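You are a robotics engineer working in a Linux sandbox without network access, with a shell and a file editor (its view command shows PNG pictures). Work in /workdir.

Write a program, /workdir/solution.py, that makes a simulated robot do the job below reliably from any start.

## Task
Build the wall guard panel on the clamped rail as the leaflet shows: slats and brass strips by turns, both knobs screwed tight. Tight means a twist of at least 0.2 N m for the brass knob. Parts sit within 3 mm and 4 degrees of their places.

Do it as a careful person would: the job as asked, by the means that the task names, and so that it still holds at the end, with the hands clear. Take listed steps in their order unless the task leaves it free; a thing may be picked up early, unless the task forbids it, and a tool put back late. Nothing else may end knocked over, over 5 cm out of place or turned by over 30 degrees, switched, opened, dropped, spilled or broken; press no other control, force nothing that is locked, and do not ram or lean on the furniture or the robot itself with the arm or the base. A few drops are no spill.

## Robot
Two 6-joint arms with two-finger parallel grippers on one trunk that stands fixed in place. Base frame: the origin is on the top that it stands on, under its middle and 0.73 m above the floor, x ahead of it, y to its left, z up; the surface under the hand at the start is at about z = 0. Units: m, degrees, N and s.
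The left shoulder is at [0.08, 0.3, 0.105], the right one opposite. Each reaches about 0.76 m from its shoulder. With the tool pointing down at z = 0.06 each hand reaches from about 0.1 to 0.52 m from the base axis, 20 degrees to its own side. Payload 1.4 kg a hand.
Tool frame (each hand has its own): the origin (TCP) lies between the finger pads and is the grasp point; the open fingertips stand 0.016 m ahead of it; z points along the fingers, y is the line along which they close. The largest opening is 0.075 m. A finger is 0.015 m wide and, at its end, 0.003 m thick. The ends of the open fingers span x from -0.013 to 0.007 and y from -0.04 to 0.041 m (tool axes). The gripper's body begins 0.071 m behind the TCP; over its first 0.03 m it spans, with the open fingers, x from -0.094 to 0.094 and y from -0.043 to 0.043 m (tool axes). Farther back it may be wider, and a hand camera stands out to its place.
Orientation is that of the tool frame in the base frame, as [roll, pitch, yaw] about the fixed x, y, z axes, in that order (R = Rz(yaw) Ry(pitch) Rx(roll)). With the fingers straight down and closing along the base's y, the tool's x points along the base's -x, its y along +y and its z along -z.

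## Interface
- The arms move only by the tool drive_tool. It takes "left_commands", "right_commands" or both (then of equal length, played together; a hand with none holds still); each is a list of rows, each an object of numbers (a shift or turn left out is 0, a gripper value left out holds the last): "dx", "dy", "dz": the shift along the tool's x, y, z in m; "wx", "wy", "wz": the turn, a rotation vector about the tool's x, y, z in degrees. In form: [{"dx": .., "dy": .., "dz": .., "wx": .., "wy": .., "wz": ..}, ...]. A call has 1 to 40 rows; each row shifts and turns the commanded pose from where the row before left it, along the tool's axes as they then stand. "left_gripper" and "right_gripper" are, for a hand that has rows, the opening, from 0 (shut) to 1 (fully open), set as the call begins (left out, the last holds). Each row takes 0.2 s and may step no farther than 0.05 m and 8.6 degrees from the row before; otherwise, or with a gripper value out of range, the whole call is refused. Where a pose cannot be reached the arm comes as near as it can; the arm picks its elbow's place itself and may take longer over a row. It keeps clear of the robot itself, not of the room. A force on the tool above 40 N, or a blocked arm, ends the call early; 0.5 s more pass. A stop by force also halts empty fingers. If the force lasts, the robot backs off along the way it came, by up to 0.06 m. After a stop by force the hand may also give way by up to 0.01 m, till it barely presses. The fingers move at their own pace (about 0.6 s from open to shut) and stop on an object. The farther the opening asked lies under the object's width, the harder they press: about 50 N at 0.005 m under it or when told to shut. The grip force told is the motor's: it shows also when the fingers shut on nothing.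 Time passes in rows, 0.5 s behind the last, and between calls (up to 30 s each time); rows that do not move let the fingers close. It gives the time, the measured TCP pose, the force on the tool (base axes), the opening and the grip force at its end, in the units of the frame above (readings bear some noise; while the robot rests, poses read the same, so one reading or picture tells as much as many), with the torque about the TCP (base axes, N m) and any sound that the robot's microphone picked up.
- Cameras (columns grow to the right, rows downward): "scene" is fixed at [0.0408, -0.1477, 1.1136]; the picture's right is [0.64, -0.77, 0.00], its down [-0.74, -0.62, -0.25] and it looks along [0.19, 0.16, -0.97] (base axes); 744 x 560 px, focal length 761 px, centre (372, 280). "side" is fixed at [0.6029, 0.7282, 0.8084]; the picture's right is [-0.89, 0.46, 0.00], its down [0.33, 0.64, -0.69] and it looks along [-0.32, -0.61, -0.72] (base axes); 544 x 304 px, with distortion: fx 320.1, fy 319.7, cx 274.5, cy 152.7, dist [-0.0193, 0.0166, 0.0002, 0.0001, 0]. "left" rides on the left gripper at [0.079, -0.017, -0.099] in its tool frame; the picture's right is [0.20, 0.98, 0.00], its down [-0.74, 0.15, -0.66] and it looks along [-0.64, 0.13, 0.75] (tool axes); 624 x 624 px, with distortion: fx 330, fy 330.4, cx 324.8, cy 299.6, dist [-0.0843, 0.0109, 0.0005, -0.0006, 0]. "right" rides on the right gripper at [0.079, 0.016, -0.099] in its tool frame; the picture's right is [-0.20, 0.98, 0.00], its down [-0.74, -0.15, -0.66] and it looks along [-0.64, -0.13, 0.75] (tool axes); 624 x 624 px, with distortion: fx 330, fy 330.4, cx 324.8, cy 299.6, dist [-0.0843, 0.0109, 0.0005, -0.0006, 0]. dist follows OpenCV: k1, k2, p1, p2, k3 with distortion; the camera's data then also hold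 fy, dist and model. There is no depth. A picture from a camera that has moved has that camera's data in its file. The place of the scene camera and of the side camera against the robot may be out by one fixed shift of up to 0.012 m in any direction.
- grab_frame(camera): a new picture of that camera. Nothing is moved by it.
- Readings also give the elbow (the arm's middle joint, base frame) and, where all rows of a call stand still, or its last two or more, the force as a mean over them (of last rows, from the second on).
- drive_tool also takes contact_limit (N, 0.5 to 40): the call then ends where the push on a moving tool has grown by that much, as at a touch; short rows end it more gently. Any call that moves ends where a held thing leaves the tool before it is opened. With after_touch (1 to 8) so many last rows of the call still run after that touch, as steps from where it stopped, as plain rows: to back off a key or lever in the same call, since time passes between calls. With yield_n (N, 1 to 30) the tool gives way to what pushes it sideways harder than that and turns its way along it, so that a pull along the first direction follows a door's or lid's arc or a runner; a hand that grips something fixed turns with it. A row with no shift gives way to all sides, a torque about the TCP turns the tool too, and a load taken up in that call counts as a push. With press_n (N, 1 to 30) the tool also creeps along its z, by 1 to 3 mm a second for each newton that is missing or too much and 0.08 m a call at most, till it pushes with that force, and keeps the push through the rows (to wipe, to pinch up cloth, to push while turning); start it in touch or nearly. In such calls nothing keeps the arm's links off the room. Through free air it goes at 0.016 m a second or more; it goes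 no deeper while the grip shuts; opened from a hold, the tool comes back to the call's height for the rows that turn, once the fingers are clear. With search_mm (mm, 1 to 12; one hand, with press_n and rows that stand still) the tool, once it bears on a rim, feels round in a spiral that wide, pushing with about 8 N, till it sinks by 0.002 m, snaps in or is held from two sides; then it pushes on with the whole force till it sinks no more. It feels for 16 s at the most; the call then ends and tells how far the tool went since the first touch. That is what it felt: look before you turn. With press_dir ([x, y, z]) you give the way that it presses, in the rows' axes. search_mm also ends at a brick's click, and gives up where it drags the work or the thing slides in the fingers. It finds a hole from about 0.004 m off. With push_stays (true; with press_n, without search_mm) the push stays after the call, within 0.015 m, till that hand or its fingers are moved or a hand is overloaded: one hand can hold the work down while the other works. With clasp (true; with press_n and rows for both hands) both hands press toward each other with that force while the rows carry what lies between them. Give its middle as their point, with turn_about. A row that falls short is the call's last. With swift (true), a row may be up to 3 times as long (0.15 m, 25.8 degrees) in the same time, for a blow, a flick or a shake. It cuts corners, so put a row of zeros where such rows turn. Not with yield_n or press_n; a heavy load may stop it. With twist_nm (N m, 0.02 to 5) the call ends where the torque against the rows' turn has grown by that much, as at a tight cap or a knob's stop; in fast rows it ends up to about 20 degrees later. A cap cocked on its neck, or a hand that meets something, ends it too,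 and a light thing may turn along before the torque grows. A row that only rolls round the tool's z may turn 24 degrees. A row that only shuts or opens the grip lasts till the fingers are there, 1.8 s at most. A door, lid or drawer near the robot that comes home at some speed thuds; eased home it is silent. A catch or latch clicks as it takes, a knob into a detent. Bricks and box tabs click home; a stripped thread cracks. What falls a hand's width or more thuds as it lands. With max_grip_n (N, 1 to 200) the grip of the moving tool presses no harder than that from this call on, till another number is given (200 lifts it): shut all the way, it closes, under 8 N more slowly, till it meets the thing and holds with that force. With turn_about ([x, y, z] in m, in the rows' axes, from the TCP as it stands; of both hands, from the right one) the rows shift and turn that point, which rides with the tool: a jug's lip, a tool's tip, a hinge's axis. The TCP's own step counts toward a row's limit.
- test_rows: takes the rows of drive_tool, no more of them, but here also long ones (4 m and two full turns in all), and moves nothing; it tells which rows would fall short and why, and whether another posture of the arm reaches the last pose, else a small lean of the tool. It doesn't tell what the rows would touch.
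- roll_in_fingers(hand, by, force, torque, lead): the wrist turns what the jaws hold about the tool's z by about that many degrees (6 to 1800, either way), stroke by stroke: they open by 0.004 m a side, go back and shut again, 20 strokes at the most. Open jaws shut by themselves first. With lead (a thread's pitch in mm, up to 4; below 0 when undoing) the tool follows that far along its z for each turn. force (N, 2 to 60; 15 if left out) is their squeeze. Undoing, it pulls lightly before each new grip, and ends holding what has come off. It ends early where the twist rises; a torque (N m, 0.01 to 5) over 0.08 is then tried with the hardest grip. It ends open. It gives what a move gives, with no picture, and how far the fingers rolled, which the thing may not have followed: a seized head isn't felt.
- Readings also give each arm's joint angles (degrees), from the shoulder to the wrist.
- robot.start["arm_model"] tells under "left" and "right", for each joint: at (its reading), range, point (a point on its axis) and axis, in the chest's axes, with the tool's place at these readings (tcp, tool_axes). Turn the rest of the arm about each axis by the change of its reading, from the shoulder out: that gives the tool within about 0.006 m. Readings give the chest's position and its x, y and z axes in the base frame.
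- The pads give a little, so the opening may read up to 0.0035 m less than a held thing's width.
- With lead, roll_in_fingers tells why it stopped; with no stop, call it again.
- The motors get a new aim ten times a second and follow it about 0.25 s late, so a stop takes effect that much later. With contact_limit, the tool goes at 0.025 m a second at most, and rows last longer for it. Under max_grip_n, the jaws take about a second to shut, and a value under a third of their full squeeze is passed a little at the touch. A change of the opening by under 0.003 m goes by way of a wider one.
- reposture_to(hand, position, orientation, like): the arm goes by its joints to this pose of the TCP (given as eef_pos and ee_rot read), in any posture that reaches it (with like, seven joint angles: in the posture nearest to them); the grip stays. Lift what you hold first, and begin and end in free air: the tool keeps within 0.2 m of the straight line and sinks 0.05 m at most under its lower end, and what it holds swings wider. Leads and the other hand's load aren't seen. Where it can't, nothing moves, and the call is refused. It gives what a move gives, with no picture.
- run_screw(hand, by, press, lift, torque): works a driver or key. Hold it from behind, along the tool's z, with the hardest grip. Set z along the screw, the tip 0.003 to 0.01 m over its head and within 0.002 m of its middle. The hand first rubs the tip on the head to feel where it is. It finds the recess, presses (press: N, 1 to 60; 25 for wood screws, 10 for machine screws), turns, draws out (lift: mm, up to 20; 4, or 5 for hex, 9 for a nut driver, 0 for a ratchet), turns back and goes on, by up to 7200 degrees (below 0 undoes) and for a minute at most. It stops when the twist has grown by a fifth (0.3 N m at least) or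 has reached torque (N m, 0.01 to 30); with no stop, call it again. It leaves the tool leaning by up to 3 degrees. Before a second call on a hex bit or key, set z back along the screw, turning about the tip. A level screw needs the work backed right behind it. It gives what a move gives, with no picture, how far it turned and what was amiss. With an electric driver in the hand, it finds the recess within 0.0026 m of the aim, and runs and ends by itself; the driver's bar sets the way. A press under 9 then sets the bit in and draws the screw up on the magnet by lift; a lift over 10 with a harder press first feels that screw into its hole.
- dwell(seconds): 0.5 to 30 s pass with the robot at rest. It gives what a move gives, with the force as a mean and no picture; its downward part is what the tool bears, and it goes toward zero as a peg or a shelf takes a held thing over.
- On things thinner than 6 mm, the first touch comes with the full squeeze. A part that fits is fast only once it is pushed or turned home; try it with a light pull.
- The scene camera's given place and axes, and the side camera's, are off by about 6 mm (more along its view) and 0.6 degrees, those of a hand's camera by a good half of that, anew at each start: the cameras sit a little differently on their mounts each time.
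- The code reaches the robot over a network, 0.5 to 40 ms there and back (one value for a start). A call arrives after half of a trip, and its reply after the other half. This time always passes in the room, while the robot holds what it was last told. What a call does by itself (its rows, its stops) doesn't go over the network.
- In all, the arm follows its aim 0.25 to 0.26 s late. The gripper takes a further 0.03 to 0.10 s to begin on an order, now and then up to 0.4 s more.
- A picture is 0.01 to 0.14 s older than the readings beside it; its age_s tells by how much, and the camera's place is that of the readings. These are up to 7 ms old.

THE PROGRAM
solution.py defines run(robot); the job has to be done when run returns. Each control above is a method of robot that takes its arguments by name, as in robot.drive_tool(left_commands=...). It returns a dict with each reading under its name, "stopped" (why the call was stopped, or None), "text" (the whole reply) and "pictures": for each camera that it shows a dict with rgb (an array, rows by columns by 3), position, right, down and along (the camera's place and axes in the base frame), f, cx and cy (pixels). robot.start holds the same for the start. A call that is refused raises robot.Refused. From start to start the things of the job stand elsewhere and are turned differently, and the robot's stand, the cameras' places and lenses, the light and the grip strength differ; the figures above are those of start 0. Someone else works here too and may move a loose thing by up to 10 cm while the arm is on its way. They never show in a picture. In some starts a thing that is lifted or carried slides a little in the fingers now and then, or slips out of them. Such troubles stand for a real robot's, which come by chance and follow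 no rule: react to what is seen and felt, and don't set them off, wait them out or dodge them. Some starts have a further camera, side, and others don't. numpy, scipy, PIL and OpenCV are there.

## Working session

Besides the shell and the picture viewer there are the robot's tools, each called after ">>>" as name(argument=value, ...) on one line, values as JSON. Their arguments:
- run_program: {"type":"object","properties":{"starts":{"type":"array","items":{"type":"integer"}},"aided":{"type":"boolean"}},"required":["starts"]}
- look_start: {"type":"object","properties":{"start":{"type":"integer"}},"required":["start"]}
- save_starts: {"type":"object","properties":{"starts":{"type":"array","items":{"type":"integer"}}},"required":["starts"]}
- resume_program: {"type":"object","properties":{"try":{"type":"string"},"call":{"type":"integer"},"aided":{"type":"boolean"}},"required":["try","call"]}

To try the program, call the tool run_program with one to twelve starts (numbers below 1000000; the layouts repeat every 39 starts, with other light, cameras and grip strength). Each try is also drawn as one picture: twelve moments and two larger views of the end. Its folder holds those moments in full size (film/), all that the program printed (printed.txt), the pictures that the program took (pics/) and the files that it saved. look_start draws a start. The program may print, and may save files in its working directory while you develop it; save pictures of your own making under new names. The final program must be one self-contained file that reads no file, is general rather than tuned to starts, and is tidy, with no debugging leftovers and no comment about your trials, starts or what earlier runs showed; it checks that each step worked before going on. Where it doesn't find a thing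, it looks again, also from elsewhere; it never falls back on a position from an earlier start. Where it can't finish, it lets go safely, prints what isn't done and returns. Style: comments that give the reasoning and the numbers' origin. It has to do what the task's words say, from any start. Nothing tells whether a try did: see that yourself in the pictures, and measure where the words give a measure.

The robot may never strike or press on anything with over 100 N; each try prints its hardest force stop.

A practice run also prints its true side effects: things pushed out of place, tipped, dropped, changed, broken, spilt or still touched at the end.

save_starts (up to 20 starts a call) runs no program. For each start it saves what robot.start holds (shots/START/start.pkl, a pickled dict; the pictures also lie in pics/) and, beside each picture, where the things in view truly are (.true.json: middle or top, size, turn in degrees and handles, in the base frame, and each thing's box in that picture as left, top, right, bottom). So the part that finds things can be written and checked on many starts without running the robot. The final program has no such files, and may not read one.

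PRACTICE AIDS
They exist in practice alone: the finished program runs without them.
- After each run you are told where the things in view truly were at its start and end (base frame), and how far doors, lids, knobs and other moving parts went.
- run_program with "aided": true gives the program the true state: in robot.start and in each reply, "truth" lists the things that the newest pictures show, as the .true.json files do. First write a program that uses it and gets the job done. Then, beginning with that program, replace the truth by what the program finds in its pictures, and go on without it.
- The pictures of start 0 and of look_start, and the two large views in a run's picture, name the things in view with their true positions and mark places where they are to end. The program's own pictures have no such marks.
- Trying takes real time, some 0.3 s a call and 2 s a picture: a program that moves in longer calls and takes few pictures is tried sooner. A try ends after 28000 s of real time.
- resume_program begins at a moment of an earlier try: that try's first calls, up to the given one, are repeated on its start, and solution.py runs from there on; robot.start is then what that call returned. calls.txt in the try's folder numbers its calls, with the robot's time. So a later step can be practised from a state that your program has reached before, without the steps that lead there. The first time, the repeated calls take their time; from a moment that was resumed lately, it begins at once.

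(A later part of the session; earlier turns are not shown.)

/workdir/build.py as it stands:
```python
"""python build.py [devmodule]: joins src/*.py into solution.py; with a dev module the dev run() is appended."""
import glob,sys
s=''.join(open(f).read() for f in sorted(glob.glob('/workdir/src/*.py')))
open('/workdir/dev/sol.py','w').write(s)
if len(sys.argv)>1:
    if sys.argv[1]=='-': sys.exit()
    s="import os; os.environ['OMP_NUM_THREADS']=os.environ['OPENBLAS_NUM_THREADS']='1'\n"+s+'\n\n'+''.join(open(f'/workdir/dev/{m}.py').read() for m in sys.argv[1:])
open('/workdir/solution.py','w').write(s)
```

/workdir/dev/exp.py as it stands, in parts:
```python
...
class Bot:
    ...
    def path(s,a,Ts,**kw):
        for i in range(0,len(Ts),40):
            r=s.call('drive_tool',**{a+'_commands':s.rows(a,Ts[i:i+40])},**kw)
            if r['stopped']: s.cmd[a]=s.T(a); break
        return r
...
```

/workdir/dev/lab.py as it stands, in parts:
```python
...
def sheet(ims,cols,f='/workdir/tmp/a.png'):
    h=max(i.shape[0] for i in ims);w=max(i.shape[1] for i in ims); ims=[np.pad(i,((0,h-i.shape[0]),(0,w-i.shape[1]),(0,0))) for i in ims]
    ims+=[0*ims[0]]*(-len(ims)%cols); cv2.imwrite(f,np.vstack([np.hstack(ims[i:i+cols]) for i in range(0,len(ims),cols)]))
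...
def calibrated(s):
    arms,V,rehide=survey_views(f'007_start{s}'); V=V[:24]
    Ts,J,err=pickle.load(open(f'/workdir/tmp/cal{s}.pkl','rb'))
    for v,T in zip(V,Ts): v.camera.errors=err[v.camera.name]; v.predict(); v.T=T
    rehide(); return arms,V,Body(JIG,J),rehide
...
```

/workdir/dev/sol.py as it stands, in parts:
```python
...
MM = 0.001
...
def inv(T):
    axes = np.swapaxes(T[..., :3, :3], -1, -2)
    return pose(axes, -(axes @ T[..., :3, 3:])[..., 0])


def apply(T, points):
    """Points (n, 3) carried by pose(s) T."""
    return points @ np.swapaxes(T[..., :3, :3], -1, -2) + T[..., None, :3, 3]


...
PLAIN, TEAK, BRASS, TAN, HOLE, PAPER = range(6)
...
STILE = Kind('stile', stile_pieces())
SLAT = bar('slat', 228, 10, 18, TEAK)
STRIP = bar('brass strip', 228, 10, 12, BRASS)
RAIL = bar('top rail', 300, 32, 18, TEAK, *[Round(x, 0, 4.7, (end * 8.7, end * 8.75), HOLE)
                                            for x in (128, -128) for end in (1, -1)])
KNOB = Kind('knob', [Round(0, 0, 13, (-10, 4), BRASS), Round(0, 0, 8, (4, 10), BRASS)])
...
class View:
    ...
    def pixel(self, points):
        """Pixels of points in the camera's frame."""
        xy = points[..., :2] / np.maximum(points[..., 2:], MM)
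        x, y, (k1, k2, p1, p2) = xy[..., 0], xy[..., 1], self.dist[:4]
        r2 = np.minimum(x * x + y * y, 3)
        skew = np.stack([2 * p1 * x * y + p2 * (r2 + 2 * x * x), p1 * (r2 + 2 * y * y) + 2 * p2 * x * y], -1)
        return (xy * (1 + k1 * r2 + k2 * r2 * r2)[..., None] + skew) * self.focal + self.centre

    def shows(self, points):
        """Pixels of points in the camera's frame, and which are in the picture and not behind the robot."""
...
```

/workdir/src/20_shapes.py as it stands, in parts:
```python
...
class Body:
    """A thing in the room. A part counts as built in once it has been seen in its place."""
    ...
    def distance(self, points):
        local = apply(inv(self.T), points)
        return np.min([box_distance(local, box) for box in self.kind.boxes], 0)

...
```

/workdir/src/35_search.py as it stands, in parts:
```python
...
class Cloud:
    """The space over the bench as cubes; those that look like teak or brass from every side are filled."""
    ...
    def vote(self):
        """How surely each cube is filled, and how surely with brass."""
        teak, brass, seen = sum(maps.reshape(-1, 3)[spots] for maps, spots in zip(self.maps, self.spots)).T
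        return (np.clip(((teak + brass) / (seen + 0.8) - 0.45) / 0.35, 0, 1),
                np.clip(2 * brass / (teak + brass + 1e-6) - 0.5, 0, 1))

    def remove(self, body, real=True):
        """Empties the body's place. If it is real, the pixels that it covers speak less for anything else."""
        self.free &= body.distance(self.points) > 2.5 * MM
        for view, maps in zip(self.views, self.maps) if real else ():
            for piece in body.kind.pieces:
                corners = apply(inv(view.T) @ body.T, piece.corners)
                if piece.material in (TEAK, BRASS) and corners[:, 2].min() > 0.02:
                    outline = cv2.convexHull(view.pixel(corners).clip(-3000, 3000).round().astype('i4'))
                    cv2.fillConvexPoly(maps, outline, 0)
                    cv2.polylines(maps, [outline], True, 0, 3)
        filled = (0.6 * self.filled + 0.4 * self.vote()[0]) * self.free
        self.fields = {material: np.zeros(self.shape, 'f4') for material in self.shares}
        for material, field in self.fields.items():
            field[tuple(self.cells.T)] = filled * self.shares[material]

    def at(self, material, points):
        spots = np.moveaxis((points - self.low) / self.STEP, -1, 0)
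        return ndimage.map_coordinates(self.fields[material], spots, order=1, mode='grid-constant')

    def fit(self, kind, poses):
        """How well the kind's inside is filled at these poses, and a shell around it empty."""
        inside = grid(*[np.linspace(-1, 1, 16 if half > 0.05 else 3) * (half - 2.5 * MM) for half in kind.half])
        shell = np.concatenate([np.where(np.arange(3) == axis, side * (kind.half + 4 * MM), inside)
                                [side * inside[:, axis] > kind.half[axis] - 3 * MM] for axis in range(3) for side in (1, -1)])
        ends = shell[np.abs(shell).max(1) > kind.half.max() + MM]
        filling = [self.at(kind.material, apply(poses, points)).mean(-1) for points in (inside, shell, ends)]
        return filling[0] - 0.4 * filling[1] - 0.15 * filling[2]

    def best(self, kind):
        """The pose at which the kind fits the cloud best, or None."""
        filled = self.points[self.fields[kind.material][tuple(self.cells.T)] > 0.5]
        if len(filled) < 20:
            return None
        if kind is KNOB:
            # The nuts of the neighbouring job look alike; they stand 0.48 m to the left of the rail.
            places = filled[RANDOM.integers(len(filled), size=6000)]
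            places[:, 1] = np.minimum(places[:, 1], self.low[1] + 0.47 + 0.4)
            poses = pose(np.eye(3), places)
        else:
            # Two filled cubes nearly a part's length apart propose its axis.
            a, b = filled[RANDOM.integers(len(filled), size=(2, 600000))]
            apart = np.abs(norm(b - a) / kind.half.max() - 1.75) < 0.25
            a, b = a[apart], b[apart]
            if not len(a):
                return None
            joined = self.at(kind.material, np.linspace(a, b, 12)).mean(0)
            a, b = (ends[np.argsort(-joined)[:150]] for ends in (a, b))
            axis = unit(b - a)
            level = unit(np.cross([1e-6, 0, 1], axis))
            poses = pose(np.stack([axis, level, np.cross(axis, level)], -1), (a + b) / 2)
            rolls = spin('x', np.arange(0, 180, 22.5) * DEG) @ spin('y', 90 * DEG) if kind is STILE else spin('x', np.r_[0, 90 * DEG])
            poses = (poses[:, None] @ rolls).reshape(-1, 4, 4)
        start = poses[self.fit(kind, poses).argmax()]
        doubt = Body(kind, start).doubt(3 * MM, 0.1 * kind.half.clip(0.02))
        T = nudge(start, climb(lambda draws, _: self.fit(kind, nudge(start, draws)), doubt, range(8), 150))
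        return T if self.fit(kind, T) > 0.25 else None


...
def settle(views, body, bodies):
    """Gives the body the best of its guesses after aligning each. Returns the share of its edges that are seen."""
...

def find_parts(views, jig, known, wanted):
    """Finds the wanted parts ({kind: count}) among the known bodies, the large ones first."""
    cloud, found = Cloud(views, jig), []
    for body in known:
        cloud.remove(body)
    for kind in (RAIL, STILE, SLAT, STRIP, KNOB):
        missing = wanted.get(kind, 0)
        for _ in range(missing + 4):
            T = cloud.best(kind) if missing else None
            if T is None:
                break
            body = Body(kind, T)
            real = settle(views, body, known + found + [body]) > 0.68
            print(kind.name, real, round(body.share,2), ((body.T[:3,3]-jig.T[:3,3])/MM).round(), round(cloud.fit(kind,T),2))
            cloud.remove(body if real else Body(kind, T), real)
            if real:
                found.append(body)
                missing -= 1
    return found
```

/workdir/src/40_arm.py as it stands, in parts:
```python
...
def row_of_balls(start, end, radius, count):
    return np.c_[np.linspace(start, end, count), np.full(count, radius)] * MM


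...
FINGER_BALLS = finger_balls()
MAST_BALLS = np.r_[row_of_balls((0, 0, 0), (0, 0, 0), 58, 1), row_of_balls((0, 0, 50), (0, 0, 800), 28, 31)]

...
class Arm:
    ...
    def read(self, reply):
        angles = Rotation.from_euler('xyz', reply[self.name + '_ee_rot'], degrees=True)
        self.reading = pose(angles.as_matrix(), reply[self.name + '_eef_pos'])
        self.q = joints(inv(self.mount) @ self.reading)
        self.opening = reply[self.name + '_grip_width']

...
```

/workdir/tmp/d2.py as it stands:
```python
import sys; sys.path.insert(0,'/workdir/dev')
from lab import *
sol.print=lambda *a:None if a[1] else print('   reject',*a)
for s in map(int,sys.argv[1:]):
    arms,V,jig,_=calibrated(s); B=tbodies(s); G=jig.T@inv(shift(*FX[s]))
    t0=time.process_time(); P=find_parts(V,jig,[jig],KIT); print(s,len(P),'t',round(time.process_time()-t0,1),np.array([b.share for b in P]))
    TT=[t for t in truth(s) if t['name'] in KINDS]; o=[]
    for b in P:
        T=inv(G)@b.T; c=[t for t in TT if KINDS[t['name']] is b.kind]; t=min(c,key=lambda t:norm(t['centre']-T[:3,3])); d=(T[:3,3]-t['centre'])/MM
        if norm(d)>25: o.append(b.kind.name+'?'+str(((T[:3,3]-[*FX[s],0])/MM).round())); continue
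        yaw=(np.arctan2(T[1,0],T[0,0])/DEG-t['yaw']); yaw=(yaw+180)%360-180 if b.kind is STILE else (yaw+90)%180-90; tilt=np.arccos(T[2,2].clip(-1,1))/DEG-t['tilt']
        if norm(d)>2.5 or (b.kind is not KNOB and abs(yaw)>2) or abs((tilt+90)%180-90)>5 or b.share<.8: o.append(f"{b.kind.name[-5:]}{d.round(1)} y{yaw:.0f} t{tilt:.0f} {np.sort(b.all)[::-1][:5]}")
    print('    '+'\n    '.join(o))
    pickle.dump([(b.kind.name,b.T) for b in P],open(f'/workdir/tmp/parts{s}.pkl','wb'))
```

View /workdir/tmp/a.png

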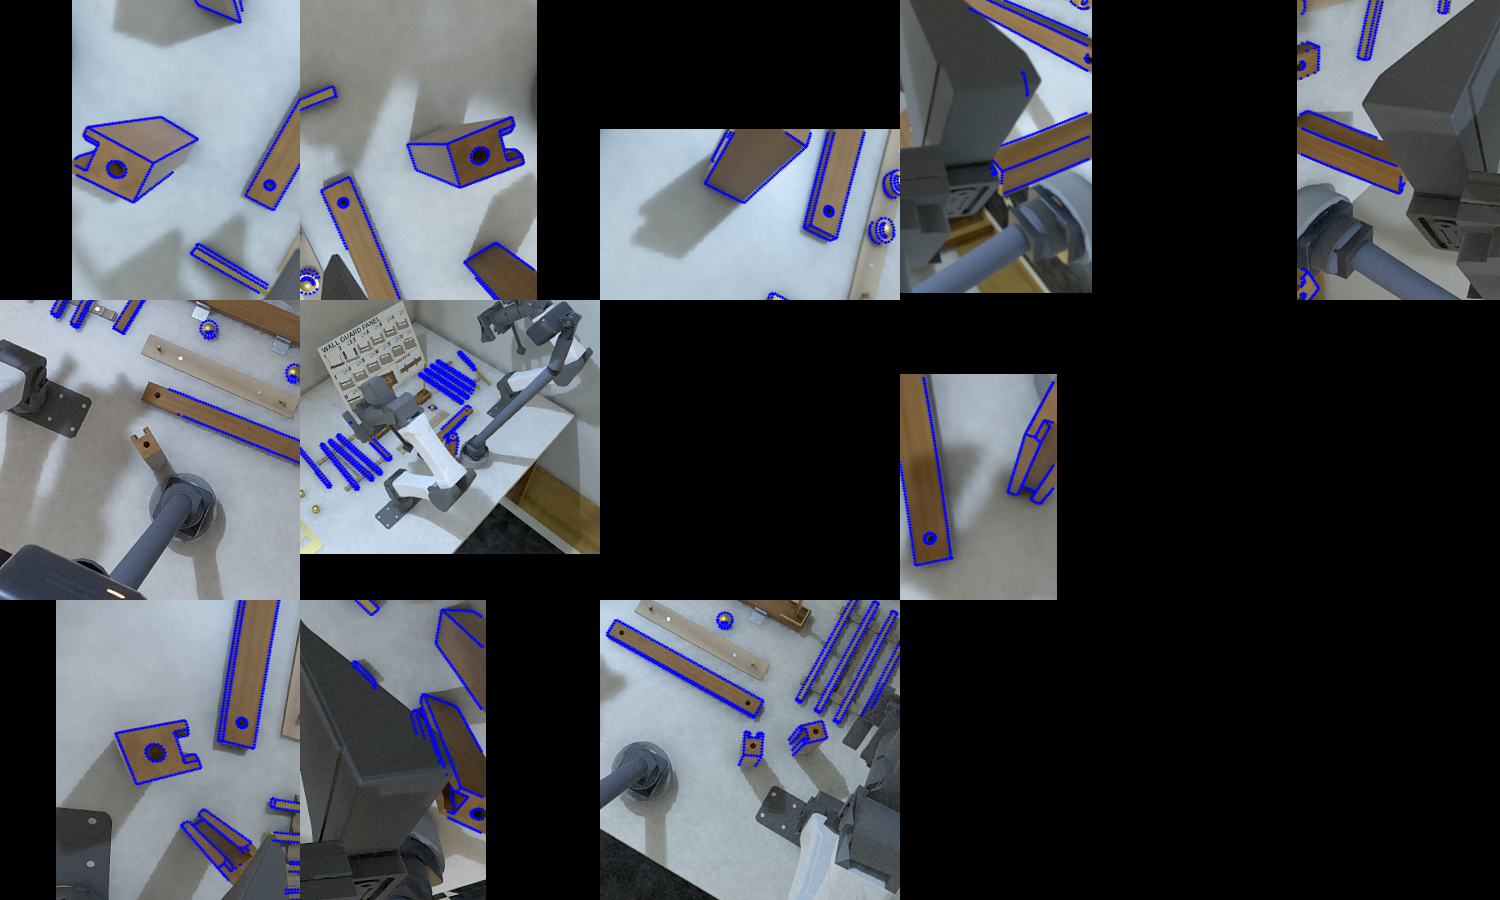

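```bash
cd /workdir && python - <<'E'
s=open('src/35_search.py').read()
s=s.replace('''        filled = self.points[self.fields[kind.material][tuple(self.cells.T)] > 0.5]
''','''        core = ndimage.uniform_filter(self.fields[kind.material], int(2 * kind.half.min() / self.STEP) - 1)
        filled = self.points[core[tuple(self.cells.T)] > 0.5]
''')
s=s.replace("joined = self.at(kind.material, np.linspace(a, b, 12)).mean(0)","joined = self.at(core, np.linspace(a, b, 12)).mean(0)")
s=s.replace("def at(self, material, points):","def at(self, field, points):").replace("ndimage.map_coordinates(self.fields[material], spots","ndimage.map_coordinates(field, spots")
s=s.replace("filling = [self.at(kind.material, apply(poses, points))","filling = [self.at(self.fields[kind.material], apply(poses, points))")
a=s.index("    def remove(self, body, real=True)"); b=s.index("    def at(self, field")
s=s[:a]+'''    def remove(self, body):
        """Empties the body's place; the pixels that it covers now speak less for anything else."""
        self.free &= body.distance(self.points) > 2.5 * MM
        for view, maps in zip(self.views, self.maps):
            for piece in body.kind.pieces:
                corners = apply(inv(view.T) @ body.T, piece.corners)
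                if piece.material in (TEAK, BRASS) and corners[:, 2].min() > 0.02:
                    outline = cv2.convexHull(view.pixel(corners).clip(-3000, 3000).round().astype('i4'))
                    cv2.fillConvexPoly(maps, outline, 0)
                    cv2.polylines(maps, [outline], True, 0, 3)

    def field(self, material, but):
        """The cubes' filling with this material, but for the places of some bodies."""
        filled = (0.6 * self.filled + 0.4 * self.vote()[0]) * self.free * self.shares[material]
        for body in but:
            filled *= body.distance(self.points) > 2.5 * MM
        field = np.zeros(self.shape, 'f4')
        field[tuple(self.cells.T)] = filled
        return field

'''+s[b:]
s=s.replace("def fit(self, kind, poses):","def fit(self, field, kind, poses):").replace("self.at(self.fields[kind.material], apply","self.at(field, apply")
s=s.replace("self.fit(kind,","self.fit(field, kind,")
s=s.replace('''    def best(self, kind):
        """The pose at which the kind fits the cloud best, or None."""
        core = ndimage.uniform_filter(self.fields[kind.material], int''','''    def best(self, kind, but):
        """The pose at which the kind fits the cloud best, or None."""
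        field = self.field(kind.material, but)
        core = ndimage.uniform_filter(field, int''')
a=s.index("def find_parts")
s=s[:a]+'''def find_parts(views, jig, known, wanted):
    """Finds the wanted parts ({kind: count}) among the known bodies, the large ones first. Returns them,
    and the places that looked like a missing part but whose edges did not bear that out."""
    cloud, found, doubtful = Cloud(views, jig), [], []
    for body in known:
        cloud.remove(body)
    for kind in (RAIL, STILE, SLAT, STRIP, KNOB):
        missing, rejected = wanted.get(kind, 0), []
        while missing and len(rejected) < 4 and (T := cloud.best(kind, rejected)) is not None:
            body = Body(kind, T)
            if settle(views, body, known + found + [body]) > 0.74:
                cloud.remove(body)
                found.append(body)
                missing -= 1
            else:
                print(kind.name, False, round(body.share,2), ((body.T[:3,3]-jig.T[:3,3])/MM).round())
                rejected.append(Body(kind, T))
        doubtful += rejected[:missing]
    return found, doubtful
'''
open('src/35_search.py','w').write(s)
s=open('src/40_arm.py').read()
s=s.replace("row_of_balls((0, 0, 50), (0, 0, 800), 28, 31)","row_of_balls((0, 0, 50), (0, 0, 500), 28, 19)")
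open('src/40_arm.py','w').write(s)
E
sed -i 's/P=find_parts(V,jig,\[jig\],KIT)/P=find_parts(V,jig,[jig],KIT)[0]/; s/or abs((tilt+90)%180-90)>5 or/or (b.kind in(SLAT,RAIL) and abs((tilt+90)%180-90)>5) or/' tmp/d2.py
python build.py - && (python tmp/d2.py 25 3 4 7 17 19 > tmp/o1.txt 2>&1 & python tmp/d2.py 20 21 24 33 36 38 > tmp/o2.txt 2>&1; wait); cat tmp/o1.txt tmp/o2.txt
cat > tmp/d5.py <<'E'
import sys; sys.path.insert(0,'/workdir/dev')
from lab import *
ims=[]
for s in (38,17):
    arms,V,jig,_=calibrated(s)
    X,Y=np.meshgrid(np.arange(400,-450,-2),np.arange(700,-600,-2),indexing='ij'); P=apply(jig.T,np.stack([X,Y,0*X],-1).reshape(-1,3)*MM); S=[]
    for v in V:
        px,ok=v.shows(apply(inv(v.T),P)); c=cv2.remap(v.rgb,px.reshape(*X.shape,2).astype('f4'),None,cv2.INTER_LINEAR).astype('f4'); c[~ok.reshape(X.shape)]=np.nan; S.append(c)
    im=np.nan_to_num(np.nanmedian(S,0)); im=(255*(im[...,::-1]/255)**.65).astype('u1').copy()
    for y in(-450,-500,-550,450,500,550): im[::6,(700-y)//2]=(0,0,255)
    for x in(100,150,200,300,350): im[(400-x)//2,::6]=(0,0,255)
    ims.append(cv2.resize(im,None,fx=1.6,fy=1.6))
sheet(ims,1)
E
python tmp/d5.py 2>/dev/null
```

```text
25 15 t 32.7 [0.94 0.95 0.84 0.97 0.9  0.94 0.96 0.92 0.89 0.96 0.97 0.96 0.95 0.88 0.89]
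    
3 15 t 28.7 [0.95 0.95 0.95 0.94 0.96 0.94 0.94 0.96 0.95 0.9  0.97 0.94 0.95 0.87 0.86]
    
4 15 t 20.8 [0.92 0.92 0.91 0.86 0.92 0.96 0.91 0.9  0.92 0.96 0.91 0.94 0.93 0.89 0.83]
    knob[-0.1 -0.4 -2.7] y-39 t6 [0.83]
7 15 t 21.5 [0.88 0.82 0.93 0.8  0.86 0.86 0.84 0.82 0.8  0.85 0.93 0.85 0.94 0.77 0.77]
    strip[-0.2 -0.7 -0.3] y-0 t2 [0.8  0.73]
    strip[-0.5 -2.2 -2.4] y1 t0 [0.85 0.82]
    knob[-0.8 -0.1  0.3] y-90 t3 [0.77]
    knob[-0.2 -0.2  0.1] y88 t6 [0.77]
17 15 t 24.8 [0.93 0.93 0.95 0.89 0.96 0.91 0.91 0.95 0.95 0.94 0.92 0.95 0.96 0.82 0.88]
    
19 15 t 32.8 [0.97 0.94 0.95 0.98 0.97 0.95 0.94 0.95 0.89 0.86 0.92 0.93 0.93 0.83 0.79]
    knob[ 0.3  0.  -1. ] y17 t-9 [0.79]
20 15 t 37.9 [0.86 0.93 0.9  0.93 0.96 0.98 0.94 0.91 0.96 0.93 0.94 0.91 0.89 0.88 0.81]
    
21 14 t 29.2 [0.86 0.9  0.92 0.93 0.93 0.89 0.9  0.93 0.86 0.92 0.9  0.91 0.92 0.89]
    
   reject stile False 0.61 [ 34. 162.  -5.]
24 15 t 26.9 [0.93 0.95 0.91 0.98 0.97 0.9  0.89 0.84 0.95 0.97 0.94 0.9  0.93 0.91 0.86]
    
33 15 t 24.4 [0.93 0.93 0.94 0.88 0.91 0.98 0.96 0.95 0.89 0.91 0.93 0.95 0.94 0.87 0.82]
    
36 15 t 29.2 [0.94 0.92 0.87 0.91 0.97 0.98 0.93 0.9  0.94 0.97 0.95 0.94 0.95 0.89 0.84]
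    
38 15 t 27.6 [0.96 0.91 0.95 0.98 0.95 0.93 0.96 0.96 0.94 0.97 0.96 0.94 0.93 0.87 0.9 ]
    
```

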